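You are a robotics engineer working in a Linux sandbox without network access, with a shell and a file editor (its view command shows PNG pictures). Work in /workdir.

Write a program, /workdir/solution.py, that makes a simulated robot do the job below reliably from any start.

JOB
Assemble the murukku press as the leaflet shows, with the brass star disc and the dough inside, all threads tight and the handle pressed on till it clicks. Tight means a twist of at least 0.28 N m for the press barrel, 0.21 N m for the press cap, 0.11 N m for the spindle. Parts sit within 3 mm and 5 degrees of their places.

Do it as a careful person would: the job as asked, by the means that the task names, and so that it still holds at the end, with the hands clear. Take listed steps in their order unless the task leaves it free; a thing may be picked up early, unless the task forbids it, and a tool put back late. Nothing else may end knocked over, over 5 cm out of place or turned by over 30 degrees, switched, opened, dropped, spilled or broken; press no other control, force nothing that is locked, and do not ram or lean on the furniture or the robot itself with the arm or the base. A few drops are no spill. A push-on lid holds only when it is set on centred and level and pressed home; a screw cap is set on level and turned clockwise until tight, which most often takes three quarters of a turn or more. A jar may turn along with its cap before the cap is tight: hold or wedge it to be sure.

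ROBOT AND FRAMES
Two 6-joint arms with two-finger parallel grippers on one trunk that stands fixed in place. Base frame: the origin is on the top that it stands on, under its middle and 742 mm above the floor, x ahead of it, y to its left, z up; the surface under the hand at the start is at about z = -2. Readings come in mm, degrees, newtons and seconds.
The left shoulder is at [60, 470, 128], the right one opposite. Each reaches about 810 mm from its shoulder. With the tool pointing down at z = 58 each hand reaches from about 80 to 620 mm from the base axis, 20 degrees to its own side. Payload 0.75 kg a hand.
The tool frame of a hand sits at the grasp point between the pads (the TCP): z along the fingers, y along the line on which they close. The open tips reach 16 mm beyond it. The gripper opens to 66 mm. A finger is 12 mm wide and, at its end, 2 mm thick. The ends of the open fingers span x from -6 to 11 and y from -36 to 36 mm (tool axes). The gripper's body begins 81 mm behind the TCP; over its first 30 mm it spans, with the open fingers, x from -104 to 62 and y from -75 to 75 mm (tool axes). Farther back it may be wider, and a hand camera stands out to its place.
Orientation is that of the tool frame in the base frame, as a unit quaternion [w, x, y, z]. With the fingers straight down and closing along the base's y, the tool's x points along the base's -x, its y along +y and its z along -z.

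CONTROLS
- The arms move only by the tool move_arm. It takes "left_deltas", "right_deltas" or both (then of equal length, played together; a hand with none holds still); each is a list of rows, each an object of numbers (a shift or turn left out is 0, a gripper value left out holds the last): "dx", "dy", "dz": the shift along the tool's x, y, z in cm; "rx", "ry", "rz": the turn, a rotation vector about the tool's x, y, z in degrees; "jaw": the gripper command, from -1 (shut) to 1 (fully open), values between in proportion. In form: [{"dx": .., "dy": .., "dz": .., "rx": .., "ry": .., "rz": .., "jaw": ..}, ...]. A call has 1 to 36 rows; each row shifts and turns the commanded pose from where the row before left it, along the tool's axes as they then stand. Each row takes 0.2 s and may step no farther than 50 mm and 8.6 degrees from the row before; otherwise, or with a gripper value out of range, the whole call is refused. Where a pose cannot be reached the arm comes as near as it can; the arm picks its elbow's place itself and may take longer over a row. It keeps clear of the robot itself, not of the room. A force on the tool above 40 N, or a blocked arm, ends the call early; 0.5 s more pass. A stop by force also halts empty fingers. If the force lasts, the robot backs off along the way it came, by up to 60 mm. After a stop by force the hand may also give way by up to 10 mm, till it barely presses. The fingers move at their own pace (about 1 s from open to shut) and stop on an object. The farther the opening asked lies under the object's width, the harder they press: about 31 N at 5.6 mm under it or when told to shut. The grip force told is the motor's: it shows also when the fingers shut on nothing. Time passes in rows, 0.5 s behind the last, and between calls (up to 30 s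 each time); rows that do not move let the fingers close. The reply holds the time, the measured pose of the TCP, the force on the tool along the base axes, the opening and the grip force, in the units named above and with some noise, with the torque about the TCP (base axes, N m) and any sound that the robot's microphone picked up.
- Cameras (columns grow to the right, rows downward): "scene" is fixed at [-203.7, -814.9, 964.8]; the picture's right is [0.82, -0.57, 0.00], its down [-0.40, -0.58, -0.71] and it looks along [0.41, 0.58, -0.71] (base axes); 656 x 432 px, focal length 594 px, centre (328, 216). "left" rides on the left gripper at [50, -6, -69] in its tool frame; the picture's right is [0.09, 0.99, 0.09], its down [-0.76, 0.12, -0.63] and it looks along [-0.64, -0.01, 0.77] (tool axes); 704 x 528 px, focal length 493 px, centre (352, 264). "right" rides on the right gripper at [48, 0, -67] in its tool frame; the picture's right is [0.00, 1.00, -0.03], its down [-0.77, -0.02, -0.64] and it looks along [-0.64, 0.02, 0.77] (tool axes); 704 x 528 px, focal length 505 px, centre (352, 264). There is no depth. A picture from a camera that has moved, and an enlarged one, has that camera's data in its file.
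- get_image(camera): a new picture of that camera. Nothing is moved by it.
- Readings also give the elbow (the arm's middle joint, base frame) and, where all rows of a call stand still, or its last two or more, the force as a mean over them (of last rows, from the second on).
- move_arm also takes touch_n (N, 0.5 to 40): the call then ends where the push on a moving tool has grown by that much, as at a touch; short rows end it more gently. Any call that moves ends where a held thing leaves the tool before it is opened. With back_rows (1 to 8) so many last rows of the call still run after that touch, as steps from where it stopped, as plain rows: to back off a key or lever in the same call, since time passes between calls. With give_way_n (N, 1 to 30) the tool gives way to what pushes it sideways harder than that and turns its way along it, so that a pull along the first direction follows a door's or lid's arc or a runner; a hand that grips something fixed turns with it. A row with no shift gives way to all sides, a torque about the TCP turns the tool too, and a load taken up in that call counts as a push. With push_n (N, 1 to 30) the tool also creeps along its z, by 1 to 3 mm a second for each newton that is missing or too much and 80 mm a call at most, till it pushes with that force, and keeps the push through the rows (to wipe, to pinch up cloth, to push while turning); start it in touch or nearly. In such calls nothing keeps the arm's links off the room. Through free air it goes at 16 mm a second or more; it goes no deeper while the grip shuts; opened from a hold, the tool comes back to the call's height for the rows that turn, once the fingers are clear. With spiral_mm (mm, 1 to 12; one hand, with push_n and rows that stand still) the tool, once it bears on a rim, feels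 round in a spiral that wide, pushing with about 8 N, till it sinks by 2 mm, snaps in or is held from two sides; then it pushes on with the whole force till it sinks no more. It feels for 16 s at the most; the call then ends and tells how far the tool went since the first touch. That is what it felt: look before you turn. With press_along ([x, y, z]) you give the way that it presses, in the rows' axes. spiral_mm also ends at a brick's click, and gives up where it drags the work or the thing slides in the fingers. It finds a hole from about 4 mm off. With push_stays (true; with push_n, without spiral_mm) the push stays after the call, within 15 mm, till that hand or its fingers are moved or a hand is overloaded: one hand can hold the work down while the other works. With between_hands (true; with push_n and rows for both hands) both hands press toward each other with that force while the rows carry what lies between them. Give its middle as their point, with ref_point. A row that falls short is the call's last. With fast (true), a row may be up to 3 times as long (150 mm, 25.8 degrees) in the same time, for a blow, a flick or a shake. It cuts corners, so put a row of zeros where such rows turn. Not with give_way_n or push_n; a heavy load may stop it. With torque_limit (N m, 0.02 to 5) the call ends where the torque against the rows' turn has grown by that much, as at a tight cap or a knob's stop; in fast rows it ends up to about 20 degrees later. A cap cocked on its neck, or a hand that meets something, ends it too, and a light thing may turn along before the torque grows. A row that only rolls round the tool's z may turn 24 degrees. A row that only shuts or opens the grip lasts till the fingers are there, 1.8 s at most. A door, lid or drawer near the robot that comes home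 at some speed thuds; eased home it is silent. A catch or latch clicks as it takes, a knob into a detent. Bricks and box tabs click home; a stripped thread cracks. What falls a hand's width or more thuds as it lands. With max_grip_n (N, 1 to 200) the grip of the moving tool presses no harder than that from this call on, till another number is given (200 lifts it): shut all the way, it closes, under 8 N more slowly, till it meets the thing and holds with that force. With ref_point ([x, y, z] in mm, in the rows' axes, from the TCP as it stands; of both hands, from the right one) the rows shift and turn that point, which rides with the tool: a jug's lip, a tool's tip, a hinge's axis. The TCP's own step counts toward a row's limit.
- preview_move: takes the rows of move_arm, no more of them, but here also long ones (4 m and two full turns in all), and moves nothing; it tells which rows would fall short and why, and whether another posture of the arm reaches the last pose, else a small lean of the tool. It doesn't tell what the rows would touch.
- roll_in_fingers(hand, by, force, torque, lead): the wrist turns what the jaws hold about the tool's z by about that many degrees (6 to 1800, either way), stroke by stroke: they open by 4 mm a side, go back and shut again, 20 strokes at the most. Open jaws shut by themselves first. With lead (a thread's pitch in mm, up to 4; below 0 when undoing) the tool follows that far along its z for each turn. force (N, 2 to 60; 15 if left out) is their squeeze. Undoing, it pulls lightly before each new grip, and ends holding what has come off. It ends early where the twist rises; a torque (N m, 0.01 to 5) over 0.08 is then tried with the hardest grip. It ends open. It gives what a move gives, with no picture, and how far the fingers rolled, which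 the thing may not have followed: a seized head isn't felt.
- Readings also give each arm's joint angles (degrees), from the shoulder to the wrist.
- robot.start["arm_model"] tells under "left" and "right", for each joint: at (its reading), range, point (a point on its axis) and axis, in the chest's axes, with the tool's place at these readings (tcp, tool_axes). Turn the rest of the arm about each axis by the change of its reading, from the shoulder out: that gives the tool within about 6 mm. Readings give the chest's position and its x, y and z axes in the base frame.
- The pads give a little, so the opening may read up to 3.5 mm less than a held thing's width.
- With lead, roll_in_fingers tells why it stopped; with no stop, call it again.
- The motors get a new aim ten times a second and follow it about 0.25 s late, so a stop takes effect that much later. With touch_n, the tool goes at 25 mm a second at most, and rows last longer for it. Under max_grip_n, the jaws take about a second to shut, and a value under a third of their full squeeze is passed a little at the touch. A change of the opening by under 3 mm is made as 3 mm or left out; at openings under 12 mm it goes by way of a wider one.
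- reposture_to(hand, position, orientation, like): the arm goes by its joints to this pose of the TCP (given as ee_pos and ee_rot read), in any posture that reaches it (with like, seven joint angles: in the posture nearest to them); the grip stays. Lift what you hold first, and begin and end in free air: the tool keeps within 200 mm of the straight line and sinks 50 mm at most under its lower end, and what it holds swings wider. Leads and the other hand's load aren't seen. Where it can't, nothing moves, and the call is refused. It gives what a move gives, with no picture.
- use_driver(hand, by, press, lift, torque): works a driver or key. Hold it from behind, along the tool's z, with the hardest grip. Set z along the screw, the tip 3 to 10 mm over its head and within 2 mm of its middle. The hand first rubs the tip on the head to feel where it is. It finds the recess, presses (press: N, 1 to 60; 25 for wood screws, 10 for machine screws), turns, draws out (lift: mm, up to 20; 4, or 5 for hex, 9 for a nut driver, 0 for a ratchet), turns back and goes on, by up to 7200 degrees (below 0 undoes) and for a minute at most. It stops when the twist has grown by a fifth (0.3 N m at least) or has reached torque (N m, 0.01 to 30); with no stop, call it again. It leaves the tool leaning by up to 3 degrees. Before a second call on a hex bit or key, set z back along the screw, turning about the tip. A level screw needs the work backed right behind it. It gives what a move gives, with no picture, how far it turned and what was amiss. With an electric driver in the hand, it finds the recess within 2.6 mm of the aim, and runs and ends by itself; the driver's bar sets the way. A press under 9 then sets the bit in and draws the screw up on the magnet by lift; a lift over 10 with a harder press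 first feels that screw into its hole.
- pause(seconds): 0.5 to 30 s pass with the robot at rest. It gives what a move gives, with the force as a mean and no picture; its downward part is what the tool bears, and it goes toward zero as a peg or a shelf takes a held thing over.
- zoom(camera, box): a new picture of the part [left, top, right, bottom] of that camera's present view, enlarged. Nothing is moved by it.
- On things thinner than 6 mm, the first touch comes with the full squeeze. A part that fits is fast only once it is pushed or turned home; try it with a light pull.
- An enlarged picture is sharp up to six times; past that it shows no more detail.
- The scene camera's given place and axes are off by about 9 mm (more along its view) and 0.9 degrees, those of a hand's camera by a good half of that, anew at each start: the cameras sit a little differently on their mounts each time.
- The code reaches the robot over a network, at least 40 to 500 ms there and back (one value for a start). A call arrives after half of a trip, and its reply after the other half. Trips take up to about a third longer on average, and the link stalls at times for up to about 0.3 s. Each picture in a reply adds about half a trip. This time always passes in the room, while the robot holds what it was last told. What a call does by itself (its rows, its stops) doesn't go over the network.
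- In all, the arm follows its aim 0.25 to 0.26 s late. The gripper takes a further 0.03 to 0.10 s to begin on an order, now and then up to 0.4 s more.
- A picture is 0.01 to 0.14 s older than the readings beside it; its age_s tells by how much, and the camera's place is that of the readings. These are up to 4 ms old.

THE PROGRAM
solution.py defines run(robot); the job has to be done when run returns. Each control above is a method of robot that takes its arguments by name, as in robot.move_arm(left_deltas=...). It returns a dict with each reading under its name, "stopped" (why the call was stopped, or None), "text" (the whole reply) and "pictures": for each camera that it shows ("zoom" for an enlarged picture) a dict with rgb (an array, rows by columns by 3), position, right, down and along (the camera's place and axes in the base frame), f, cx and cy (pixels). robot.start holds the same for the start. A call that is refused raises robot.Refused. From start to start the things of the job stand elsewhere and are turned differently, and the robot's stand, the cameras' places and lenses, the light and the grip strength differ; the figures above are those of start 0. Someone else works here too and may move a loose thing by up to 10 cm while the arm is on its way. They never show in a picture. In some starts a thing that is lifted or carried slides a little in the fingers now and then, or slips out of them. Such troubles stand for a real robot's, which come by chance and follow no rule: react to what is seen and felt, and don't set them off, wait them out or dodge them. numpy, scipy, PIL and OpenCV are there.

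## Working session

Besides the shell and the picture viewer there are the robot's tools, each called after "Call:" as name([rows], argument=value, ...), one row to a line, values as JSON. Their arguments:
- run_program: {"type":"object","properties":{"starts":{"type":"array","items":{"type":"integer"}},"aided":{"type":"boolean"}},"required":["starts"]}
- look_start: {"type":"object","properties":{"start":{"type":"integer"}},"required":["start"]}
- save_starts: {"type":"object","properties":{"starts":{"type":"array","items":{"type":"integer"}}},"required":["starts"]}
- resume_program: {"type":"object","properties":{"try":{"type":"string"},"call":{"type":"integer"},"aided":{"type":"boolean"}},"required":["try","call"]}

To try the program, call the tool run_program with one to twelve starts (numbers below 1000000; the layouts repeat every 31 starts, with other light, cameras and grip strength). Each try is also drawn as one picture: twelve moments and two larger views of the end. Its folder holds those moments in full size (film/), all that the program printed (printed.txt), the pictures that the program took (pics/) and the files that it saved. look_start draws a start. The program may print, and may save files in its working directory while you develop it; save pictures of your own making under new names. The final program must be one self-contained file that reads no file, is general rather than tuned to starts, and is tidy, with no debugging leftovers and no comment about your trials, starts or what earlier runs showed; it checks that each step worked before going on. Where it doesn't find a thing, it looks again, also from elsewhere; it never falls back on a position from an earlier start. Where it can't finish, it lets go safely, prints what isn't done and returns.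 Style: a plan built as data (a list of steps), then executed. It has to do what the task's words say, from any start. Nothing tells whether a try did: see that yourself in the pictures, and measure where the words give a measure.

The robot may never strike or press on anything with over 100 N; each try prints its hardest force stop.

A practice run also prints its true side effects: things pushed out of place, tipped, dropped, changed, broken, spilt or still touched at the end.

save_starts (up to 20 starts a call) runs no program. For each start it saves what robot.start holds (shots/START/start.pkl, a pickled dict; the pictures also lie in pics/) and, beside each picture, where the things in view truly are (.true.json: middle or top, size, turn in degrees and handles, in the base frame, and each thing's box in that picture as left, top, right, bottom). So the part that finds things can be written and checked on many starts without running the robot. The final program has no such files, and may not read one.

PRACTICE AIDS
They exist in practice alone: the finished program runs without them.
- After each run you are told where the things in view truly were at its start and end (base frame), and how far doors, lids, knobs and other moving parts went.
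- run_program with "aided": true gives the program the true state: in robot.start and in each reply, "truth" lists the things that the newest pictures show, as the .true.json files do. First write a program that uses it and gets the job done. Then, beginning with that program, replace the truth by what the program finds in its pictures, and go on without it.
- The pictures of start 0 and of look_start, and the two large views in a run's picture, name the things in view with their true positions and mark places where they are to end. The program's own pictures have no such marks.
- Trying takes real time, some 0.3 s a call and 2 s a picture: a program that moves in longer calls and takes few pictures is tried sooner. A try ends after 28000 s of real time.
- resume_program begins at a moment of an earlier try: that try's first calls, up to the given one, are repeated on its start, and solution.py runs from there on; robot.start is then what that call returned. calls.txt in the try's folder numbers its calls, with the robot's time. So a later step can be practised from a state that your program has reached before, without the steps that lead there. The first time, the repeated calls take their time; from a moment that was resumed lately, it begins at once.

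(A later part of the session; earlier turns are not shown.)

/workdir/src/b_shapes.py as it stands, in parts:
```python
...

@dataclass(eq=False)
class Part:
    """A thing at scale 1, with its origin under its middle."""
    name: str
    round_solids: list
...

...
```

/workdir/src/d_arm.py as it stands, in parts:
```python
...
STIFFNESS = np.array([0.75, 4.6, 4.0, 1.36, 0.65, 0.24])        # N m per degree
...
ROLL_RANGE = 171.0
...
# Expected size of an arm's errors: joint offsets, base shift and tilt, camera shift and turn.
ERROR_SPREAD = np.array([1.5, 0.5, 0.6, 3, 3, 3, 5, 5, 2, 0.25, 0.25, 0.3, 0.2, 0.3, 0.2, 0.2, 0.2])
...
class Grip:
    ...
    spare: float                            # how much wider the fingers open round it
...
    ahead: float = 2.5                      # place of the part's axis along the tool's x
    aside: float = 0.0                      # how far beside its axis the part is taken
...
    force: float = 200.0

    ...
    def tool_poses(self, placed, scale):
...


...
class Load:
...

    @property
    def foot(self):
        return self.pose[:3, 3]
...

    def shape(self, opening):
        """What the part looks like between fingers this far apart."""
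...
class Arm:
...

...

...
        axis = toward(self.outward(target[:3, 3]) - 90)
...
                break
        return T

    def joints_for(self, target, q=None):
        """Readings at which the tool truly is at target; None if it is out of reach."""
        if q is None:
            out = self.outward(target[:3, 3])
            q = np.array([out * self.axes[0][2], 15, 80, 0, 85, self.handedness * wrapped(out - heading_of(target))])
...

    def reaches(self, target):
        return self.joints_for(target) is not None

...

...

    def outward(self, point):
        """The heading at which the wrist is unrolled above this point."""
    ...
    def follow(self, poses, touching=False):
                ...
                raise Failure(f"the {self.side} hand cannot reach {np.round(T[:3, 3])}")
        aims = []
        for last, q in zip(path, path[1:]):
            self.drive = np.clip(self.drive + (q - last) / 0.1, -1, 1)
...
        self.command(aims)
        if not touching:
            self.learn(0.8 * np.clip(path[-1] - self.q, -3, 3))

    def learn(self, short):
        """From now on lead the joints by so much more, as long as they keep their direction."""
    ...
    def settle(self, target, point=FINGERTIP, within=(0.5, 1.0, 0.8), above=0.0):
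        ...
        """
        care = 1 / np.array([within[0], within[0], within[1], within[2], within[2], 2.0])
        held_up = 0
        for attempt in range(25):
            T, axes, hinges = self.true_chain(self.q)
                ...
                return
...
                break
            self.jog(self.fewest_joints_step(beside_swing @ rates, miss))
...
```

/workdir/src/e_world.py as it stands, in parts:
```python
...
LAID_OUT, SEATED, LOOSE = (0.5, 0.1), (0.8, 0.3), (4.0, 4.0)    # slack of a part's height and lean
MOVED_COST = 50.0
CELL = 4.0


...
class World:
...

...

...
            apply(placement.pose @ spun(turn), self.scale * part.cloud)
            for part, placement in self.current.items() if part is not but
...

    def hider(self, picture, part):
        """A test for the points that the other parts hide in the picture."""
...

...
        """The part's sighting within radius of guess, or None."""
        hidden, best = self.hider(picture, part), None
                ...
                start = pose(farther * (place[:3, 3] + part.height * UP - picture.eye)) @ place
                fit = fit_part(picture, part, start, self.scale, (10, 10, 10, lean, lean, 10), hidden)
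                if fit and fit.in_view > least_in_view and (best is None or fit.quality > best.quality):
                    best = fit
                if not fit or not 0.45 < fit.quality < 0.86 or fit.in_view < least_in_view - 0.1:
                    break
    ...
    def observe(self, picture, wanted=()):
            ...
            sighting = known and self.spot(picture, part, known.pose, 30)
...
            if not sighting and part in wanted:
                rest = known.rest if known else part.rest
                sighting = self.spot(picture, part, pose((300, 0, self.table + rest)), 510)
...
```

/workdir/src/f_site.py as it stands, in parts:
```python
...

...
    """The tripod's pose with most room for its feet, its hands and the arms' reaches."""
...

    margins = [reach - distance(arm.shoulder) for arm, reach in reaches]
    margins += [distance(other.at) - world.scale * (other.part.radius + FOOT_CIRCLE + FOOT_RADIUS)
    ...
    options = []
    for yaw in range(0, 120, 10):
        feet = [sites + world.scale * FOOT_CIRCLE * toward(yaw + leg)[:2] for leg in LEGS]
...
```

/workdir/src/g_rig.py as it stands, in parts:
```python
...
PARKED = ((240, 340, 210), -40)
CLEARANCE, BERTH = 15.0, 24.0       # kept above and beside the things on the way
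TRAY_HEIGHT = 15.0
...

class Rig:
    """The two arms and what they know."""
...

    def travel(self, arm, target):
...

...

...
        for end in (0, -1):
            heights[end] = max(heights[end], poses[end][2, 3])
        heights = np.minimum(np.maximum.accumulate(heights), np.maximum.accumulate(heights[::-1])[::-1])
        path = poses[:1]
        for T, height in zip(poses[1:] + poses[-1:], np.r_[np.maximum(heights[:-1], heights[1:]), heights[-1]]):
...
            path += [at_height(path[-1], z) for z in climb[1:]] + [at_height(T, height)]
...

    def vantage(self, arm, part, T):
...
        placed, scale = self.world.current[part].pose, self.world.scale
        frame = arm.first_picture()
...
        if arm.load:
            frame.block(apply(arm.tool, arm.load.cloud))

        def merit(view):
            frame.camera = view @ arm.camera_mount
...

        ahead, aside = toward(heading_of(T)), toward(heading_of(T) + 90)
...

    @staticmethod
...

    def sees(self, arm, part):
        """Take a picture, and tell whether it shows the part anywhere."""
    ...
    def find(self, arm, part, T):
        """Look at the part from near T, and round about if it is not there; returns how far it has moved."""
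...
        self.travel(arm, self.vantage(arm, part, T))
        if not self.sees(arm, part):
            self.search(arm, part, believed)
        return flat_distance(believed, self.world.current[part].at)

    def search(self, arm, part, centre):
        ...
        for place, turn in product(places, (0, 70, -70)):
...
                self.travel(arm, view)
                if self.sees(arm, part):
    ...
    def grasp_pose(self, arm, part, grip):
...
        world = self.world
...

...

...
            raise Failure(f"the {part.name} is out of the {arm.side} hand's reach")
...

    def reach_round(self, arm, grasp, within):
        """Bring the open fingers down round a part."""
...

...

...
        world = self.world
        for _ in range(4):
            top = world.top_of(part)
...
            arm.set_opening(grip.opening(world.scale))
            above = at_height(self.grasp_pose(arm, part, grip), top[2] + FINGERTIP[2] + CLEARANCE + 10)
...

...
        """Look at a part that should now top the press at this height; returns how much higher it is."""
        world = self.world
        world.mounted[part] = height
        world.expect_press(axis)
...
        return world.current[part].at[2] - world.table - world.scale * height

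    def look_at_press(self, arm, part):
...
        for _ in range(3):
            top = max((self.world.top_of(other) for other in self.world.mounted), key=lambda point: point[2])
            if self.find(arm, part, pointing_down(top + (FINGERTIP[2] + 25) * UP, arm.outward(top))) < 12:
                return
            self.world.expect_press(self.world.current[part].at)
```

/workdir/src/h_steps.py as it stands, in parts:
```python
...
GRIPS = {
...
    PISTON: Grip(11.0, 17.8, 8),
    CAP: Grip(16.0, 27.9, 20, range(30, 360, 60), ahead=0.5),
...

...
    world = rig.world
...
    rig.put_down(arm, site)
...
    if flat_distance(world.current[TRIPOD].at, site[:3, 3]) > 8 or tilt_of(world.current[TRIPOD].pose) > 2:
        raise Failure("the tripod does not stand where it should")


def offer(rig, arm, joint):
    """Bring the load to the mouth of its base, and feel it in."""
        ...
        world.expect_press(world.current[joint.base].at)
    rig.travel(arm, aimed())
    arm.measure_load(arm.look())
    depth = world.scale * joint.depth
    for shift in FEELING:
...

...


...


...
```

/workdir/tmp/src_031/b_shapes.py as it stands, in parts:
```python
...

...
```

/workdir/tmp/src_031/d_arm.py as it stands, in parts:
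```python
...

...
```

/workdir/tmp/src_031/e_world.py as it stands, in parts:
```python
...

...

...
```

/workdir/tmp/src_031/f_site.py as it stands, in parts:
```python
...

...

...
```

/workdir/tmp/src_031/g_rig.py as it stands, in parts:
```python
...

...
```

View /workdir/tmp/a.png

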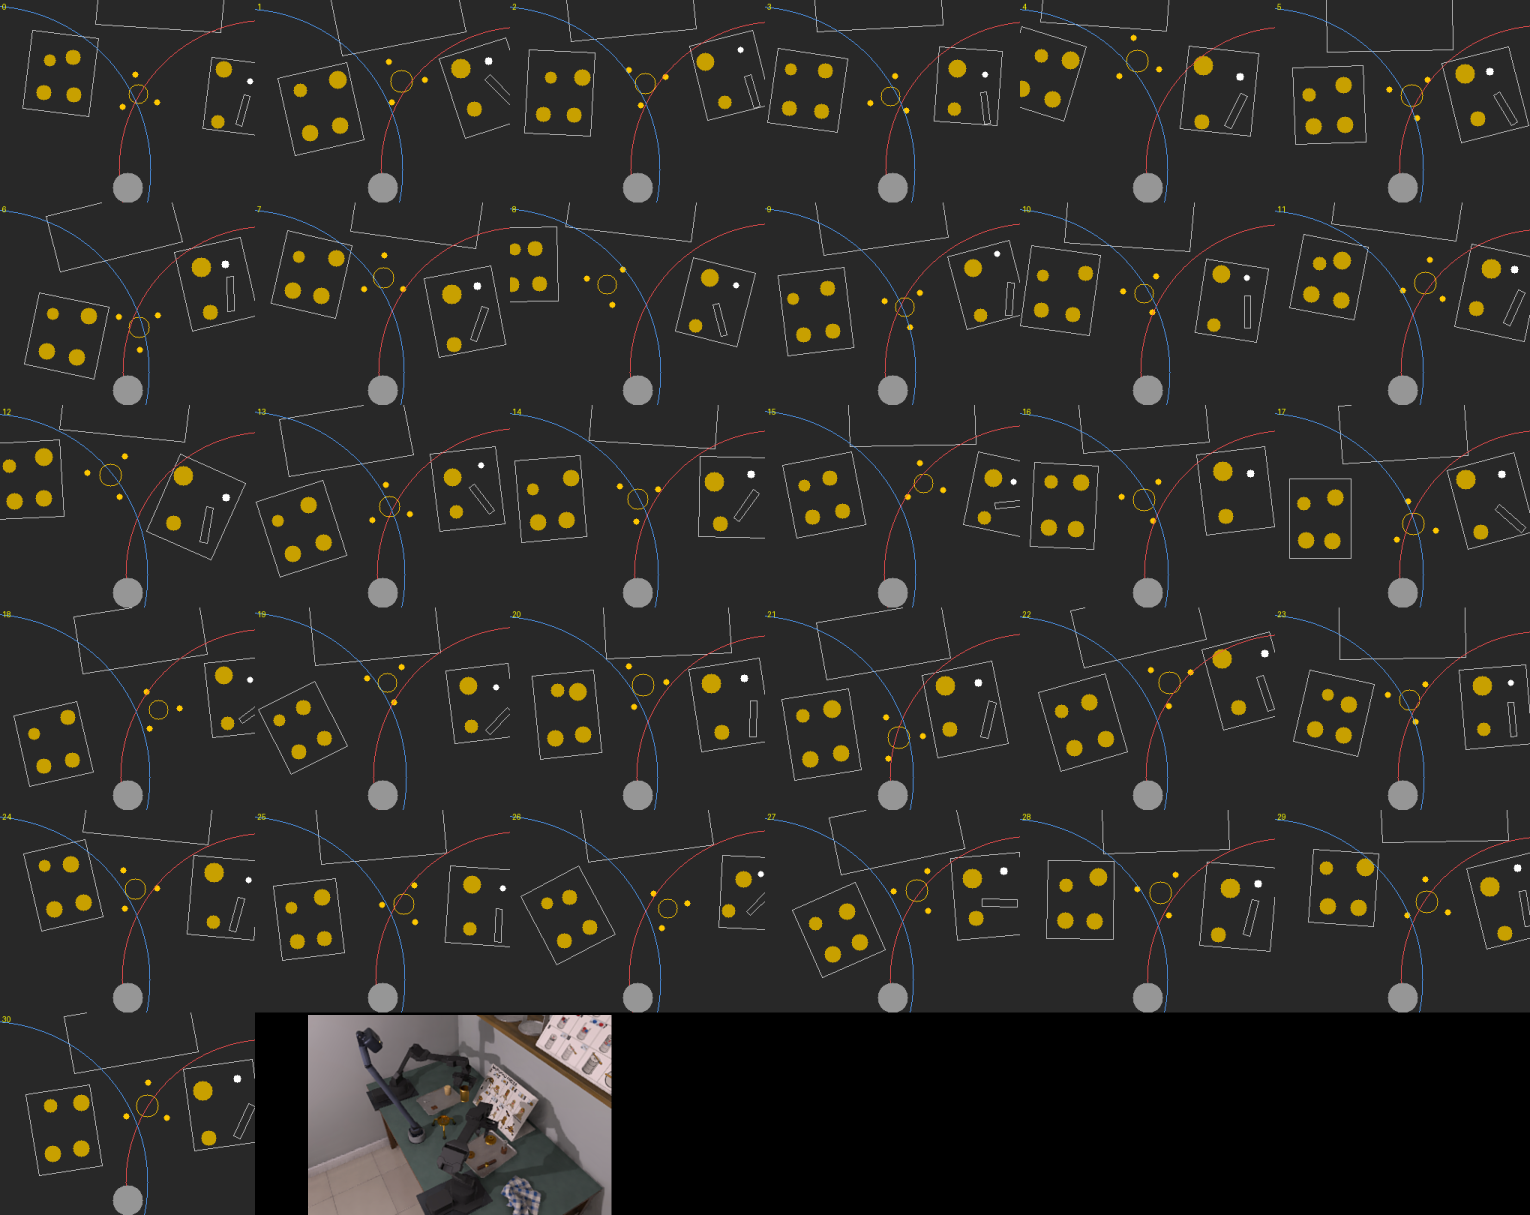

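```bash
cd /workdir && cp -r src tmp/src_031 && python - <<'E'
exec(open('tools/ed.py').read())
between('src/b_shapes.py','def hand_boxes(opening):',None,'''def hand_cloud(opening):
    """Points on the underside of the fingers, the camera and the gripper's body, in the tool frame."""
    fingers = [finger_section(opening, side, back) for side in (1, -1) for back in range(0, 97, 12)]
    camera = product(np.linspace(25, 80, 4), np.linspace(-31, 31, 4), [-44])
    body = product(np.linspace(-104, 62, 9), np.linspace(-75, 75, 8), [-81])
    return np.concatenate([*fingers, list(camera), list(body)])


''')
f='src/d_arm.py'
between(f,'SPAN = 596.0','# Expected size','''SPAN = 535.0    # from shoulder to wrist; beyond it the joints' friction reads as a force near the robot's limit
''')
sub(f,'SHOULDER, ELBOW, PITCH, ROLL = np.eye(6)[[1, 2, 4, 5]]','SHOULDER, ELBOW, ROLL = np.eye(6)[[1, 2, 5]]')
sub(f,'''    headings: range = range(0, 360, 15)     # those that suit the part's shape
    ahead: float = 2.5                      # place of the part's axis along the tool's x
    aside: float = 0.0                      # how far beside its axis the part is taken
''','''    headings: tuple = range(0, 360, 15)     # those that suit the part's shape
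    ahead: float = 2.5                      # place of the part's axis along the tool's x
    aside: float = 0.0                      # how far beside its axis the part is taken
    lean: float = 0.0                       # how far the fingers point ahead, for more reach
''')
between(f,'        hand = pointing_down((0, scale * self.aside','\n\n@dataclass(eq=False)\nclass Load','''        hand = pose(turn=(0, -self.lean, 0)) @ pose((-self.ahead, 0, -FINGERTIP[2]))
        return [placed @ spun(heading) @ pointing_down((0, scale * self.aside, scale * self.level), facing) @ hand
                for heading in self.headings for facing in ((0, 180) if self.aside else (0,))]
''')
between(f,'    @property\n    def boxes(self):','    def shape(self','')
sub(f,'        self.in_turns = False\n','')
between(f,'    def eased(self','        if q is None:\n            out','''    def span(self, T):
        return np.linalg.norm(apply(T, self.wrist) - self.shoulder)

    def eased(self, target):
        """The target, leaned about the fingertips as far as the arm needs to reach it with ease."""
        axis = toward(self.outward(target[:3, 3]) - 90)
        for lean in range(45):
            T = nudged(target @ pose(FINGERTIP), np.r_[0, 0, 0, lean * axis]) @ pose(-FINGERTIP)
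            if self.span(T) < SPAN or tilt_of(T) < 135:
                break
        return T

    def joints_for(self, target, q=None):
        """Readings at which the tool truly is at target; None if it is out of reach."""
''')
between(f,'    def reaches(self','    def outward','''    def reaches(self, target):
        return self.joints_for(target) is not None

    def reach_with(self, T):
        """How far from the shoulder the origin may lie for this tool pose, which heads along x."""
        ahead, _, height = apply(T, self.wrist)
        return np.sqrt(SPAN ** 2 - (height - self.shoulder[2]) ** 2) - ahead

    def effort(self, T):
        """How awkward a tool pose is, by stretch and wrist turning."""
        q = self.joints_for(T)
        if q is None or abs(q[5]) > ROLL_RANGE - 20:
            return np.inf
        return max(0, self.span(T) + 15 - SPAN) / 2 + abs(q[5] - self.q[5]) / 50 + abs(q[5]) / 40

''')
between(f,'        try:\n            self.command([aim for last','    def learn(self','''        aims = []
        for last, q in zip(path, path[1:]):
            self.drive = np.clip(self.drive + (q - last) / 0.1, -1, 1)
            count = int(abs(q[2] - last[2]) / np.interp(q[2], (50, 80), (3, 10))) + 1
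            aims.extend(np.linspace(last, q, count + 1)[1:] - self.sag + self.drive * self.lag)
        self.command(aims)
        if not touching:
            self.learn(0.8 * np.clip(path[-1] - self.q, -3, 3))

''')
sub(f,'''        target = self.eased(target, point)
        care = 1 / np.array([within[0], within[0], within[1], within[2], within[2], 2.0])
''','''        care = 1 / np.array([within[0], within[0], within[1], within[2], within[2], 2.0])
        held_up = 0
''')
sub(f,'''            if np.any(abs(self.aim + self.sag - self.q) > 2 * FRICTION_LAG + 3 / STIFFNESS.clip(2)):
''','''            held_up = held_up + 1 if miss[2] < -1 - 1.5 * care[2] else 0
            if held_up > 3 or np.any(abs(self.aim + self.sag - self.q) > 2 * FRICTION_LAG + 3 / STIFFNESS.clip(2)):
''')

f='src/e_world.py'
between(f,'    def obstacles(self','    def hider','''    def headroom(self, berth, but=None, floor=-1000.0):
        """A function that tells how far some points are above the floor and all things within berth."""
        def cells(points):
            return tuple(np.clip(np.round(points[:, :2] / CELL) + 200, 0, 399).astype(int).T)

        things = np.concatenate([self.fixtures] + [
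            apply(placement.pose @ spun(turn), self.scale * part.cloud)
            for part, placement in self.current.items() if part is not but
            for turn in ((0, 40, 80) if part is TRIPOD and not placement.sightings else (0,))])
        tops = np.full((400, 400), floor)
        np.maximum.at(tops, cells(things), things[:, 2])
        tops = cv2.dilate(tops, cv2.getStructuringElement(cv2.MORPH_ELLIPSE, [2 * round(berth / CELL) + 1] * 2))
        return lambda points: np.min(points[:, 2] - tops[cells(points)])

''')
sub(f,'MOVED_COST = 50.0\n','MOVED_COST = 50.0\nCELL = 4.0\n')
sub('src/f_site.py','CELL = 4.0\n','')
sub(f,'''    def spot(self, picture, part, guess, radius):
        """The part's sighting within radius of guess, or None."""''','''    def spot(self, picture, part, guess, radius, least_in_view=0.55, lean=2.0):
        """The part's sighting within radius of guess, or None."""''')
sub(f,'''(10, 10, 10, 2, 2, 10), hidden)
                if fit and fit.in_view > 0.55 and''','''(10, 10, 10, lean, lean, 10), hidden)
                if fit and fit.in_view > least_in_view and''')
sub(f,'or fit.in_view < 0.45:','or fit.in_view < least_in_view - 0.1:')
sub(f,'''            if not sighting and part in wanted:
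''','''            if not sighting and part in wanted and known:
                sighting = self.spot(picture, part, known.pose, 30, least_in_view=0.3, lean=6.0)
            if not sighting and part in wanted:
''')

f='src/g_rig.py'
between(f,'def gaps(','class Rig','')
sub(f,'CLEARANCE, BERTH = 15.0, 22.0 ','CLEARANCE, BERTH = 15.0, 24.0 ')
between(f,'    def lowest_clear','    def sees','''    def travel(self, arm, target):
        """Go to target, or as near above it as is clear, rising and leaning no more than the way requires."""
        headroom = self.world.headroom(BERTH, floor=self.world.table + TRAY_HEIGHT)
        cloud = np.concatenate([hand_cloud(arm.opening)] + ([arm.load.cloud] if arm.load else []))

        def lowest_clear(T):
            return T[2, 3] + CLEARANCE - headroom(apply(T, cloud))

        poses = [arm.tool] + arm.line_to(arm.eased(target), 25)
        heights = np.array([lowest_clear(arm.eased(at_height(T, lowest_clear(T)))) for T in poses])
        for end in (0, -1):
            heights[end] = max(heights[end], poses[end][2, 3])
        heights = np.minimum(np.maximum.accumulate(heights), np.maximum.accumulate(heights[::-1])[::-1])
        path = poses[:1]
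        for T, height in zip(poses[1:] + poses[-1:], np.r_[np.maximum(heights[:-1], heights[1:]), heights[-1]]):
            climb = np.linspace(path[-1][2, 3], height, int(np.ceil(abs(height - path[-1][2, 3]) / 12 - 0.2)) + 1)
            path += [at_height(path[-1], z) for z in climb[1:]] + [at_height(T, height)]
        arm.follow([arm.eased(T) for T in path[1:]])

    def vantage(self, arm, part, T):
        """A pose near T and no lower, from which the camera sees the part past fingers and load."""
        placed, scale = self.world.current[part].pose, self.world.scale
        frame = arm.first_picture()
        hidden = self.world.hider(frame, part)
        if arm.load:
            frame.block(apply(arm.tool, arm.load.cloud))

        def merit(view):
            frame.camera = view @ arm.camera_mount
            points = part.outline(apply(inverse(placed), frame.eye) / scale, True)[0] * scale
            in_view = frame.shows(frame.project(apply(placed, points * (1.1, 1.1, 1))))
            detour = np.linalg.norm(view[:3, 3] - T[:3, 3]) + 0.3 * flat_distance(view[:3, 3], arm.tool[:3, 3])
            return np.mean(in_view & ~hidden(apply(placed, points))) - detour / 500

        ahead, aside = toward(heading_of(T)), toward(heading_of(T) + 90)
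        views = [arm.eased(pose(y * aside - x * ahead + z * UP) @ T)
                 for x in range(-15, 76, 15) for y in range(-100, 101, 25) for z in (0, 30)]
        return next((view for view in sorted(views, key=merit, reverse=True) if self.may_go(arm, view)), T)

    @staticmethod
    def may_go(arm, T):
        return flat_distance(T[:3, 3], (0, 0)) > MAST_BERTH - 10 and T[0, 3] < FARTHEST_VIEW and arm.reaches(T)

''')
sub(f,'''        believed = self.world.top_of(part)
''','''        believed = self.world.current[part].at
''')
sub(f,'flat_distance(believed, self.world.top_of(part))','flat_distance(believed, self.world.current[part].at)')
sub(f,'''            view = at_height(pointing_down(place - 110 * toward(out + turn), out + turn), height)
            if flat_distance(view[:3, 3], (0, 0)) > MAST_BERTH and view[0, 3] < FARTHEST_VIEW and arm.reaches(raised(view, 20)):
''','''            view = arm.eased(at_height(pointing_down(place - 110 * toward(out + turn), out + turn), height))
            if self.may_go(arm, view) and tilt_of(view) > 155:
''')
between(f,'        """Of the ways to take the part','    def reach_round','''        """Of the ways to take the part, the one with room round the hand and little effort."""
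        world = self.world
        hand = hand_cloud(grip.opening(world.scale))
        headrooms = {berth: world.headroom(berth, but=part) for berth in np.arange(CELL, BERTH + 1, CELL)}

        def cost(T):
            return arm.effort(T) + CELL * sum(room(apply(T, hand)) < berth for berth, room in headrooms.items())

        grasp = min(grip.tool_poses(world.current[part].pose, world.scale), key=cost)
        if not arm.reaches(grasp):
            raise Failure(f"the {part.name} is out of the {arm.side} hand's reach")
        return grasp

''')
sub(f,'''    def pick(self, part, grip, arms):
        """Take the part with the nearest of these arms, which is returned."""
        world = self.world
        for _ in range(4):
            top = world.top_of(part)
            arm = self.employ(min(arms, key=lambda arm: flat_distance(arm.shoulder, top)))
''','''    def arm_for(self, part, grip):
        """The nearest arm that can take the part to the press; the left one gets there only leaning."""
        arms = self.arms if grip.lean else [self.right]
        return min(arms, key=lambda arm: flat_distance(arm.shoulder, self.world.current[part].at))

    def pick(self, part, grip):
        """Take the part; returns the arm that holds it."""
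        world = self.world
        for _ in range(4):
            top = world.top_of(part)
            arm = self.employ(self.arm_for(part, grip))
''')
between(f,'    def inspect(self',None,'''    def inspect(self, part, height, axis):
        """Look at a part that should now top the press at this height; returns how much higher it is."""
        world = self.world
        world.mounted[part] = height
        world.expect_press(axis)
        self.look_at_press(self.right, part)
        return world.current[part].at[2] - world.table - world.scale * height

    def look_at_press(self, arm, part):
        self.employ(arm)
        for _ in range(3):
            top = max((self.world.top_of(other) for other in self.world.mounted), key=lambda point: point[2])
            if self.find(arm, part, pointing_down(top + (FINGERTIP[2] + 25) * UP, arm.outward(top))) < 12:
                return
            self.world.expect_press(self.world.current[part].at)
''')
f='src/h_steps.py'
between(f,'    TRIPOD: Grip(','    PISTON: Grip','''    TRIPOD: Grip(68.5, 7.2, 17, tuple(a for a in range(0, 360, 15) if 20 < a % 120 < 100),
                 ahead=3.2, aside=32.5, lean=20),
    DISC: Grip(0.3, 55.0, 12, lean=10),
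    BARREL: Grip(63.0, 56.0, 12, lean=20),
    DOUGH: Grip(43.0, 43.0, 12, lean=27, force=4.0),
''')
sub(f,'    side: str           # the arm that does it\n','')
between(f,'def stand_tripod','def offer','''def stand_tripod(rig, joints):
    """Stand the tripod where the arms reach the joints with ease."""
    world = rig.world
    reaches = []
    for joint in joints:
        grip, seat = GRIPS[joint.part], pose((0, 0, world.table + world.scale * (joint.loose + joint.depth)))
        arm = rig.left if grip.lean else rig.right
        reaches.append((arm, arm.reach_with(grip.tool_poses(seat @ spun(-grip.headings[0]), world.scale)[0])))
    arm = rig.working if rig.working.load else rig.pick(TRIPOD, GRIPS[TRIPOD])
    site = best_site(world, rig.room, reaches)
    site = min((site @ spun(a) for a in (0, 120, 240)), key=lambda T: arm.effort(T @ inverse(arm.load.pose)))
    rig.put_down(arm, site)
    rig.inspect(TRIPOD, 0.0, site[:3, 3])
    if flat_distance(world.current[TRIPOD].at, site[:3, 3]) > 8 or tilt_of(world.current[TRIPOD].pose) > 2:
        raise Failure("the tripod does not stand where it should")


''')
sub(f,'''    rig.travel(arm, aimed())
    depth''','''    rig.travel(arm, aimed())
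    arm.measure_load(arm.look())
    depth''')
between(f,'def sits_right','def turn_to_stop','''def sits_right(rig, joint):
    proud = rig.inspect(joint.part, joint.loose, rig.world.top_of(joint.base))
    level = tilt_of(rig.world.current[joint.part].pose) < 5
    return level and joint.home - joint.loose - joint.play < proud < joint.play


def set_on(rig, joint):
    """Take a part from where it lies, set it on the press and let go."""
    world, part, grip = rig.world, joint.part, GRIPS[joint.part]
    if part in world.mounted and sits_right(rig, joint):
        return
    if not rig.working.load:
        arm = rig.arm_for(part, grip)
        if all(sighting.picture.arm is not arm for sighting in world.current[joint.base].sightings):
            rig.look_at_press(arm, joint.base)
        rig.pick(part, grip)
    offer(rig, rig.working, joint)
    rig.release(rig.working, grip)
    if not sits_right(rig, joint):
        raise Failure(f"the {part.name} does not sit right")


''')
s=open(f).read().replace('getattr(rig, joint.side)','rig.employ(rig.right)').replace('rig.inspect(arm, ','rig.inspect(');open(f,'w').write(s)
f='src/f_site.py'
sub(f,'def best_site(world, room, reaches, yaw):','def best_site(world, room, reaches):')
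sub(f,'for arm, reach in reaches.items()]','for arm, reach in reaches]')
s=open(f).read().replace('yaw + turn','yaw').replace('for turn in range(-60, 60, 10)','for yaw in range(0, 120, 10)');open(f,'w').write(s)
f='src/i_plan.py'
s=open(f).read().replace(' "left",','').replace(' "right",','');open(f,'w').write(s)
sub(f,'stand_tripod),','stand_tripod, (BARREL_JOINT, SPINDLE_JOINT)),')
f='tools/devtail.py'
sub(f,'''    for a in rig.arms:
        a.wrist = apply(inverse(a.home_pose), a.hinges[4]); a.in_turns = getattr(a, 'in_turns', False)
''','')
sub(f,'def _i(self, arm, part, h, axis):\n    r = _ins(self, arm, part, h, axis)','def _i(self, part, h, axis):\n    r = _ins(self, part, h, axis)')
E
grep -n "FARTHEST_VIEW" src/*.py; python tools/build.py dev; cat > tmp/site.py <<'E'
exec(open('/workdir/tools/ck.py').read())
for st in (2,0,20,4):
    rig=load(f'031_start{st}/ck*s0*'); world=rig.world
    R=[]
    for joint in (DISC_JOINT,BARREL_JOINT,DOUGH_JOINT,SPINDLE_JOINT,HANDLE_JOINT):
        grip, seat = GRIPS[joint.part], pose((0, 0, world.table + world.scale * ((joint.loose + joint.depth) if joint.part not in (DISC,DOUGH) else {DISC:76.5,DOUGH:153.5}[joint.part])))
        arm = rig.left if grip.lean else rig.right
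        R.append((arm, arm.reach_with(grip.tool_poses(seat @ spun(-grip.headings[0]), world.scale)[0])))
    site=best_site(world,rig.room,[R[1],R[3]]); print(st,round(world.scale,2),[round(r[1]) for r in R],site[:2,3],round(bearing(site[:3,0])),[round(flat_distance(a.shoulder,site[:3,3])) for a in rig.arms])
    for part in PARTS:
        t=time.time(); arm=rig.arm_for(part,GRIPS[part]); g=rig.grasp_pose(arm,part,GRIPS[part]); t1=time.time()-t
        t=time.time(); v=rig.vantage(arm,part,at_height(g,world.top_of(part)[2]+41))
        print('  ',part.name,arm.side,round(heading_of(g)-arm.outward(g[:3,3])),round(arm.span(g)),round(arm.effort(g),1),v[:3,3]-g[:3,3],'%.2f %.2f'%(t1,time.time()-t)) if st in(2,4) else 0
E
python tmp/site.py
```

```text
src/g_rig.py:12:FARTHEST_VIEW = 380.0               # the leaflet stands behind the trays
src/g_rig.py:78:        return flat_distance(T[:3, 3], (0, 0)) > MAST_BERTH - 10 and T[0, 3] < FARTHEST_VIEW and arm.reaches(T)
None
2 0.98 [547, 565, 568, 427, 420] [160. -68.] 110 [547, 414]Traceback (most recent call last):
  File "/workdir/tmp/site.py", line 12, in <module>
    t=time.time(); v=rig.vantage(arm,part,at_height(g,world.top_of(part)[2]+41))
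                     ~~~~~~~~~~~^^^^^^^^^^^^^^^^^^^^^^^^^^^^^^^^^^^^^^^^^^^^^^^^
  File "/workdir/src/g_rig.py", line 59, in vantage
    frame = arm.first_picture()
  File "/workdir/src/d_arm.py", line 358, in first_picture
    return self.adopt(Picture(self.robot.start["pictures"][self.side]))
                              ^^^^^^^^^^^^^^^^
AttributeError: 'NoneType' object has no attribute 'start'
```

```bash
cd /workdir && python - <<'E'
exec(open('tools/ed.py').read())
f='src/g_rig.py'
sub(f,' and T[0, 3] < FARTHEST_VIEW and arm.reaches(T)',' and arm.reaches(T)')
sub(f,'if self.may_go(arm, view) and tilt_of(view) > 155:','if self.may_go(arm, view) and view[0, 3] < FARTHEST_VIEW and tilt_of(view) > 155:')
sub('src/i_plan.py','(BARREL_JOINT, SPINDLE_JOINT)','(BARREL_JOINT, HANDLE_JOINT)')
sub('tools/ck.py',"return None if i[0]=='robot'","return FAKE if i[0]=='robot'")
sub('tools/ck.py',"    def im(g)","    st=re.search(r'start(\\d+)',f)[1]; g=f'/workdir/shots/{st}/start.pkl'; FAKE=type('R',(),dict(start=pickle.load(open(g,'rb')) if os.path.exists(g) else None))\n    def im(g)")
E
sed -i 's/R\[1\],R\[3\]/R[1],R[4]/' tmp/site.py; python tools/build.py dev; python tmp/site.py
```

```text
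None
2 0.98 [547, 565, 568, 427, 420] [160. -76.] 110 [555, 406]
   tripod right 11 488 1.1 [-35.52 -16.23  32.72] 0.12 0.48
   star disc left 5 295 0.3 [-9.88 11.29 27.27] 0.06 0.24
   barrel left -3 373 0.3 [-52.17  53.88  46.98] 0.05 0.37
   dough left -1 281 0.2 [-51.7   30.45  40.39] 0.05 0.32
   piston right 12 311 1.0 [ 0.   0.  37.8] 0.05 0.35
   cap right 0 452 1.0 [ 0.    0.   35.93] 0.03 0.32
   spindle right 1 452 1.0 [ 0.    0.   51.59] 0.04 0.30
   handle right -2 296 1.1 [ 0.    0.   39.78] 0.02 0.21
0 0.92 [547, 567, 571, 434, 428] [160. -76.] 30 [555, 406]
20 1.07 [544, 557, 555, 405, 397] [144. -84.] 0 [560, 395]
4 1.07 [544, 557, 555, 406, 398] [136. -84.] 40 [559, 394]
   tripod left -4 514 0.1 [-57.4   30.5   63.38] 0.11 0.47
   star disc left -8 259 0.4 [-11.32   9.84  27.47] 0.05 0.23
   barrel left 3 376 0.3 [-66.62  34.45  48.77] 0.04 0.35
   dough left -22 324 2.0 [-62.63  17.38  41.6 ] 0.05 0.30
   piston right 4 350 0.9 [ -6.35 -13.59  38.86] 0.04 0.35
   cap right 9 465 0.9 [ -9.83 -11.33  36.83] 0.02 0.31
   spindle right 13 389 0.9 [ 0.    0.   53.78] 0.04 0.28
   handle right 110 280 3.9 [ 0.    0.   40.99] 0.02 0.20
```

```bash
cd /workdir && sed -i 's/DISC: Grip(0.3, 55.0, 12, lean=10)/DISC: Grip(0.3, 55.0, 12, lean=13)/' src/h_steps.py && python tools/build.py dev
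```

```text
None
```

Call:
run_program(starts=[2,0,20,4], aided=true)

```text
start 2: the program ran to its end; ended at 368 s after 172 calls; force stops 0; side effects: none; picture: runs/032_start2/film.png
truly, at the start (base frame, mm): press tripod middle [351.0, -43.0, 29.0], turned -161.0 degrees; star disc middle [242.0, 211.0, 5.0], turned 101.0 degrees; dough roll middle [367.0, 288.0, 24.0], turned 29.0 degrees; piston middle [285.0, -291.0, 7.0], turned 103.0 degrees; press barrel middle [366.0, 183.0, 37.0], turned -47.0 degrees; press cap middle [419.0, -227.0, 9.0], turned 124.0 degrees; spindle middle [458.0, -344.0, 44.0], turned -40.0 degrees; wooden handle middle [320.0, -383.0, 4.0], turned -164.0 degrees; disc tray middle [315.0, 259.0, -2.0], turned -93.0 degrees; noodle disc middle [243.0, 313.0, 5.0], turned -93.0 degrees; murukku press leaflet middle [604.0, 23.0, 124.0], turned -84.0 degrees; spindle tray middle [373.0, -309.0, 8.0], turned -76.0 degrees
truly, at the end (base frame, mm): press tripod middle [173.0, -106.0, 29.0], turned -135.0 degrees; piston middle [285.0, -291.0, 7.0], turned 103.0 degrees; press barrel middle [160.0, -94.0, 106.0], turned 153.0 degrees; press cap middle [419.0, -227.0, 9.0], turned 124.0 degrees; spindle middle [458.0, -344.0, 44.0], turned -40.0 degrees; wooden handle middle [320.0, -383.0, 4.0], turned -164.0 degrees; disc tray middle [315.0, 259.0, -2.0], turned -93.0 degrees; spindle tray middle [373.0, -309.0, 8.0], turned -76.0 degrees; napkin middle [359.0, -570.0, 14.0], its own corners [[359.0, -552.0, -8.0], [357.0, -671.0, 0.0], [395.0, -684.0, -8.0], [426.0, -448.0, -8.0]], 30% lying open
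screw the barrel tight: the barrel is not screwed home
screw the barrel tight: the barrel is not screwed home
screw the barrel tight: the barrel is not screwed home
screw the barrel tight: the barrel is not screwed home
Not done: screw the barrel tight

start 0: the program ran to its end; ended at 479 s after 259 calls; force stops 0; side effects: none; picture: runs/032_start0/film.png
truly, at the start (base frame, mm): press tripod middle [327.0, -34.0, 33.0], turned -82.0 degrees; star disc middle [309.0, 179.0, 12.0], turned -117.0 degrees; dough roll middle [423.0, 260.0, 29.0], turned 95.0 degrees; piston middle [220.0, -301.0, 13.0], turned 76.0 degrees; press barrel middle [435.0, 182.0, 41.0], turned 63.0 degrees; press cap middle [393.0, -322.0, 14.0], turned 6.0 degrees; spindle middle [354.0, -408.0, 47.0], turned 29.0 degrees; wooden handle middle [257.0, -385.0, 10.0], turned 164.0 degrees; disc tray middle [380.0, 222.0, 4.0], turned -97.0 degrees; noodle disc middle [316.0, 280.0, 12.0], turned -97.0 degrees; spindle tray middle [303.0, -367.0, 13.0], turned -97.0 degrees; murukku press leaflet middle [626.0, -109.0, 130.0], turned -94.0 degrees
truly, at the end (base frame, mm): press tripod middle [201.0, -88.0, 33.0], turned -119.0 degrees; dough roll middle [425.0, 261.0, 29.0], turned 94.0 degrees; piston middle [220.0, -301.0, 13.0], turned 76.0 degrees; press barrel middle [186.0, -80.0, 103.0], turned -133.0 degrees; press cap middle [393.0, -322.0, 14.0], turned 6.0 degrees; spindle middle [354.0, -408.0, 47.0], turned 29.0 degrees; wooden handle middle [257.0, -385.0, 10.0], turned 164.0 degrees; noodle disc middle [318.0, 282.0, 12.0], turned -97.0 degrees; spindle tray middle [303.0, -367.0, 13.0], turned -97.0 degrees; disc tray middle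 [381.0, 223.0, 4.0], turned -97.0 degrees; napkin middle [293.0, -615.0, 21.0], its own corners [[296.0, -596.0, -2.0], [274.0, -713.0, 6.0], [309.0, -733.0, -2.0], [380.0, -505.0, -2.0]], 30% lying open
stand the tripod within reach: stopped in row 10 (right hand): the held thing left the tool; the commanded pose is now the measure
stand the tripod within reach: the fingers have missed the tripod
lay the star disc into the ring: stopped in row 4 (left hand): the held thing left the tool; the commanded pose is now the measure
screw the barrel tight: stopped in row 2 (right hand): the held thing left the tool; the commanded pose is now the measured one
screw the barrel tight: the barrel is not screwed home
screw the barrel tight: the barrel is not screwed home
screw the barrel tight: the barrel is not screwed home
Not done: screw the barrel tight

start 20: the program ran to its end; ended at 716 s after 305 calls; force stops 0; side effects: none; picture: runs/032_start20/film.png
truly, at the start (base frame, mm): press tripod middle [369.0, -39.0, 40.0], turned -173.0 degrees; star disc middle [201.0, 182.0, 12.0], turned 109.0 degrees; dough roll middle [348.0, 267.0, 33.0], turned 6.0 degrees; piston middle [210.0, -281.0, 15.0], turned -173.0 degrees; press barrel middle [345.0, 200.0, 48.0], turned -9.0 degrees; press cap middle [371.0, -246.0, 17.0], turned -65.0 degrees; spindle middle [389.0, -355.0, 55.0], turned 156.0 degrees; wooden handle middle [253.0, -386.0, 12.0], turned 179.0 degrees; disc tray middle [268.0, 235.0, 4.0], turned -84.0 degrees; murukku press leaflet middle [560.0, -100.0, 131.0], turned -87.0 degrees; spindle tray middle [300.0, -310.0, 16.0], turned -81.0 degrees; noodle disc middle [189.0, 274.0, 12.0], turned -84.0 degrees
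truly, at the end (base frame, mm): press tripod middle [203.0, -80.0, 40.0], turned -92.0 degrees; dough roll middle [187.0, -79.0, 103.0], turned 102.0 degrees; piston middle [210.0, -281.0, 15.0], turned -173.0 degrees; press barrel middle [183.0, -80.0, 124.0], turned -33.0 degrees; press cap middle [371.0, -246.0, 17.0], turned -65.0 degrees; spindle middle [389.0, -355.0, 55.0], turned 156.0 degrees; wooden handle middle [253.0, -386.0, 12.0], turned 179.0 degrees; noodle disc middle [189.0, 274.0, 12.0], turned -84.0 degrees; spindle tray middle [300.0, -310.0, 16.0], turned -81.0 degrees; disc tray middle [268.0, 235.0, 4.0], turned -84.0 degrees; napkin middle [279.0, -629.0, 21.0], its own corners [[280.0, -610.0, -1.0], [269.0, -729.0, 6.0], [306.0, -745.0, -1.0], [354.0, -512.0, -1.0]], 30% lying open; murukku press leaflet middle [560.0, -100.0, 131.0], turned -87.0 degrees
put the dough into the barrel: the dough is not to be seen
put the dough into the barrel: the dough is not to be seen
put the dough into the barrel: stopped in row 2 (right hand): the held thing left the tool; the commanded pose is now the measured
put the dough into the barrel: the dough is not to be seen
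Not done: put the dough into the barrel

start 4: the program ran to its end; ended at 599 s after 219 calls; force stops 0; side effects: none; picture: runs/032_start4/film.png
truly, at the start (base frame, mm): press tripod middle [414.0, 16.0, 39.0], turned 159.0 degrees; star disc middle [295.0, 317.0, 10.0], turned -117.0 degrees; dough roll middle [438.0, 355.0, 32.0], turned -128.0 degrees; piston middle [220.0, -182.0, 15.0], turned -51.0 degrees; press barrel middle [425.0, 256.0, 47.0], turned -96.0 degrees; press cap middle [406.0, -185.0, 16.0], turned -42.0 degrees; spindle middle [368.0, -309.0, 54.0], turned -69.0 degrees; wooden handle middle [255.0, -295.0, 11.0], turned 153.0 degrees; spindle tray middle [321.0, -241.0, 16.0], turned -96.0 degrees; disc tray middle [379.0, 348.0, 3.0], turned -107.0 degrees; noodle disc middle [328.0, 418.0, 10.0], turned -107.0 degrees; murukku press leaflet middle [633.0, 139.0, 130.0], turned -94.0 degrees
truly, at the end (base frame, mm): press tripod middle [128.0, -99.0, 39.0], turned 156.0 degrees; dough roll middle [438.0, 355.0, 32.0], turned -128.0 degrees; piston middle [210.0, -197.0, 15.0], turned -48.0 degrees; press barrel middle [138.0, -76.0, 122.0], turned -156.0 degrees; press cap middle [395.0, -189.0, 16.0], turned -38.0 degrees; spindle middle [366.0, -315.0, 54.0], turned -65.0 degrees; wooden handle middle [251.0, -308.0, 11.0], turned 156.0 degrees; noodle disc middle [328.0, 418.0, 10.0], turned -107.0 degrees; spindle tray middle [314.0, -251.0, 16.0], turned -92.0 degrees; disc tray middle [379.0, 348.0, 3.0], turned -107.0 degrees; napkin middle [294.0, -513.0, 20.0], its own corners [[296.0, -494.0, -2.0], [276.0, -612.0, 6.0], [311.0, -630.0, -2.0], [378.0, -402.0, -2.0]], 30% lying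 open
set the barrel into the ring: the barrel is not to be seen
set the barrel into the ring: the barrel is not to be seen
set the barrel into the ring: the barrel is not to be seen
set the barrel into the ring: the barrel is not to be seen
Not done: set the barrel into the ring
```

```bash
cd /workdir && W=170 tools/show.sh 032_start2 1 | grep -v "^ seen" | head -42
```

```text
===== 1 stand the tripod within reach
 settled 0 calls, miss [-.31 1.39 -. -.02 .15 -.1 ]
 settled 1 calls, miss [0.26 .09 .97 -.14 -.1 .37]
 DIP -.5 [0.02 -.02 -.01]
 INSPECT tripod proud -.57 tilt .3 [161.86 -78.59 -7.72] moved [1.86 -2.59] vs truth (([4.86, 2.25, 1.28]), 0)
== checkpoint s1 43 real 106 s
===== 2 lay the star disc into the ring
 settled 1 calls, miss [0.62 -.62 -.6 .04 -.08 -.08]
 settled 1 calls, miss [-.12 -.54 .28 .05 .11 .23]
 LOAD star disc foot [2.01 -.08 15.81] lean [-12.31 -.11] moved [-.6 -.79 -.22] q .97 .97 1 vs truth (([3.36, 2.26, 1.66]), 0)
 LOAD star disc foot [2. -.08 15.88] lean [-12.37 -.04] moved [-.01 -. .06] q 1.0 1.0 1 vs truth (([3.44, 1.91, 1.64]), 1)
 settled 2 calls, miss [-.05 -.68 3.38 .34 .03 -.17]
 LOAD star disc foot [1.99 -.08 15.84] lean [-12.3 . ] moved [-. . -.03] q .97 .97 1 vs truth (([3.73, 2.43, .81]), 0)
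 DIP 3.4 [0.36 -1.78 -1.17]
 INSPECT star disc proud .83 tilt .7 [160.51 -79.72 57.41] moved [-.27 -.83] vs truth (([3.52, 2.26, 1.41]), 0)
== checkpoint s2 69 real 163 s
===== 3 set the barrel into the ring
 settled 2 calls, miss [0.1 -. .48 -.21 -.26 -.29]
 settled 3 calls, miss [0.26 .15 .06 .12 .26 .07]
 LOAD barrel foot [23.41 -.57 74.07] lean [-19.19 .39] moved [-.17 .94 .09] q .98 .98 1 vs truth (([3.54, 2.98, 1.61]), 1)
 LOAD barrel foot [23.45 -.46 74.07] lean [-19.21 .32] moved [0.05 .1 -.01] q .98 .98 1 vs truth (([3.03, 2.96, 1.72]), 1)
 settled 0 calls, miss [0.14 -.72 2.57 -.04 -.29 .25]
 LOAD barrel foot [23.42 -.42 74.08] lean [-19.19 .29] moved [-.03 .04 .01] q .97 .97 1 vs truth (([3.87, 2.58, .99]), 0)
 DIP 4.5 [-.68 1.07 -3.66]
 INSPECT barrel proud .34 tilt .3 [159.79 -78.6 66. ] moved [-.14 .11] vs truth (([3.65, 2.25, 1. ]), 0)
== checkpoint s3 95 real 212 s
===== 4 screw the barrel tight
 settled 0 calls, miss [-1.3 .62 . -.19 -.14 .08]
 settled 1 calls, miss [-.01 .58 .63 .22 -.14 -.01]
 STROKE True -154..-128 [164.15 -74.47 141.64] [-2.54 1.05 -1.09] 55.4 m.02 .44 m.46
 INSPECT barrel proud 6.07 tilt .2 [160.7 -80.77 65.65] moved [-2.13 -6.87] vs truth (([3.59, 2.12, .65]), 0)
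!! screw the barrel tight: the barrel is not screwed home
 settled 0 calls, miss [0.29 -.65 .02 -.28 .35 -.18]
 settled 1 calls, miss [-.18 -.32 -.91 -.23 .34 -.02]
 STROKE True -163..-130 [163.41 -76.82 140.28] [-4.3 1.67 -.68] 55.4 m.08 .44 .46 m.45
 INSPECT barrel proud 5.97 tilt .2 [161.95 -84.74 65.59] moved [0.7 -8.76] vs truth (([3.8 , 2.18, .59]), 0)
!! screw the barrel tight: the barrel is not screwed home
 settled 0 calls, miss [0.93 .28 . -.01 .1 -.23]
 settled 4 calls, miss [0.02 .08 -.29 -.12 .16 -.09]
 STROKE True -163..-123 [165.54 -79.5 143.31] [-3.9 1.21 -.89] 56.0 m.03 .37 .42 m.39 .47 m.48
 INSPECT barrel proud 5.74 tilt .2 [163.61 -89.33 65.4 ] moved [0.13 -10.46] vs truth (([3.5 , 2.59, .4 ]), 0)
!! screw the barrel tight: the barrel is not screwed home
```

```bash
cd /workdir && for s in 0 20 4; do echo "## $s"; W=150 tools/show.sh 032_start$s 1 | grep "=====\|DIP\|INSPECT\|!!\|STROKE" | head -22; done
```

```text
## 0
===== 1 stand the tripod within reach
!! stand the tripod within reach: stopped in row 10 (right hand): the held thing left the tool; the commanded pose is now the measured one
!! stand the tripod within reach: the fingers have missed the tripod
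 DIP .5 [-.43 .32 -.39]
 INSPECT tripod proud -.63 tilt .2 [161.54 -77. -1.98] moved [1.54 -1. ] vs truth (([-2.73, -2.64, .02]), 0)
===== 2 lay the star disc into the ring
!! lay the star disc into the ring: stopped in row 4 (left hand): the held thing left the tool; the commanded pose is now the measured one
 DIP 2.4 [0.08 .21 -.07]
 INSPECT star disc proud .34 tilt .3 [160.07 -76.61 59.13] moved [-1.27 .16] vs truth (([-2.93, -2.62, .13]), 0)
===== 3 set the barrel into the ring
 DIP 5.7 [-.72 1.34 -6.35]
 INSPECT barrel proud -.74 tilt .2 [161.26 -76.78 66.37] moved [-.02 -.26] vs truth (([-2.91, -2.83, .37]), 0)
===== 4 screw the barrel tight
!! screw the barrel tight: stopped in row 2 (right hand): the held thing left the tool; the commanded pose is now the measured one
 STROKE True -157..44 [180.08 -79.55 138.5 ] [-5.21 .07 -6.33] 50.2 m.05 .42 m.39 .45 m.40 .41 m.35 .30 .31 .19 .09 .02 .08 .19 .24 .13 m.04 .32 .40 .
 INSPECT barrel proud 2.90 tilt .1 [180.81 -79.01 64.29] moved [3.34 .56] vs truth (([-3.28, -3.05, .29]), 0)
!! screw the barrel tight: the barrel is not screwed home
 STROKE True -158..-124 [184.33 -75.26 134.92] [-4.9 1.85 -.13] 52.1 m.03 .42 m.39 .45 m.47
 INSPECT barrel proud 2.71 tilt .2 [182.56 -80.83 64.12] moved [0.69 -6.5 ] vs truth (([-2.62, -2.86, .12]), 0)
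!! screw the barrel tight: the barrel is not screwed home
 STROKE True -155..-128 [186.51 -77.36 136.55] [-3.21 1.28 -.52] 51.7 m-.02 .38 m.39
 INSPECT barrel proud 2.40 tilt .1 [183.55 -82.62 63.81] moved [-1.36 -5.89] vs truth (([-2.49, -2.69, -.19]), 0)
## 20
===== 1 stand the tripod within reach
 DIP 2.9 [0.69 -.39 -.71]
 INSPECT tripod proud -.54 tilt .2 [148.81 -87.42 -1.18] moved [4.81 -3.42] vs truth (([0.39, -2.14, .82]), 0)
===== 2 lay the star disc into the ring
 DIP 4.0 [-.36 .61 -2.55]
 INSPECT star disc proud 1.15 tilt .3 [147.64 -87.14 70.39] moved [-.8 .14] vs truth (([-.35, -2.15, 1.39]), 0)
===== 3 set the barrel into the ring
 DIP 5.7 [0.59 -.13 -2.9 ]
 INSPECT barrel proud .75 tilt .5 [148.61 -88.58 79.9 ] moved [-.05 -1.03] vs truth (([0.25, -2.4 , .9 ]), 0)
===== 4 screw the barrel tight
 STROKE True -155..-129 [150.78 -84.65 160.99] [-2.19 .69 -1.35] 60.6 m.06 .54 m.51
 INSPECT barrel proud -8.34 tilt 3.4 [143. -77.83 64.1 ] moved [-6.7 6.52] vs truth (([-2.55, 8.75, -13.98]), 0)
===== 5 put the dough into the barrel
 DIP 10.8 [0.9 -.88 -14.87]
!! put the dough into the barrel: the dough is not to be seen
 INSPECT dough proud 11.75 tilt .7 [186. -85.7 84.61] moved [1.34 -4.42] vs truth (([-1.07, -6.06, 12.61]), 0)
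!! put the dough into the barrel: the dough is not to be seen
 INSPECT dough proud 11.49 tilt .6 [185.95 -85.5 84.22] moved [1.49 -4.33] vs truth (([-1.26, -5.73, 12.22]), 0)
!! put the dough into the barrel: stopped in row 2 (right hand): the held thing left the tool; the commanded pose is now the measured one
 INSPECT dough proud 11.38 tilt 1.4 [185.49 -83.71 84.15] moved [1. -2.67] vs truth (([-1.72, -5.41, 12.14]), 0)
!! put the dough into the barrel: the dough is not to be seen
!! Not done: put the dough into the barrel
## 4
===== 1 stand the tripod within reach
 DIP .8 [0.92 -.7 -.81]
 INSPECT tripod proud -.06 tilt .2 [134.65 -79.25 -.81] moved [-1.35 4.75] vs truth (([-.22, 1.85, 2.19]), 0)
===== 2 lay the star disc into the ring
 DIP 3.3 [-.09 -.73 -1.11]
 INSPECT star disc proud 1.22 tilt .6 [134.12 -80.87 69.51] moved [-.52 -.88] vs truth (([-.89, 1.11, 1.51]), 0)
===== 3 set the barrel into the ring
 DIP 5.1 [-.65 -1.72 -2.11]
!! set the barrel into the ring: the barrel is not to be seen
!! set the barrel into the ring: the barrel is not to be seen
!! set the barrel into the ring: the barrel is not to be seen
!! set the barrel into the ring: the barrel is not to be seen
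!! Not done: set the barrel into the ring
```

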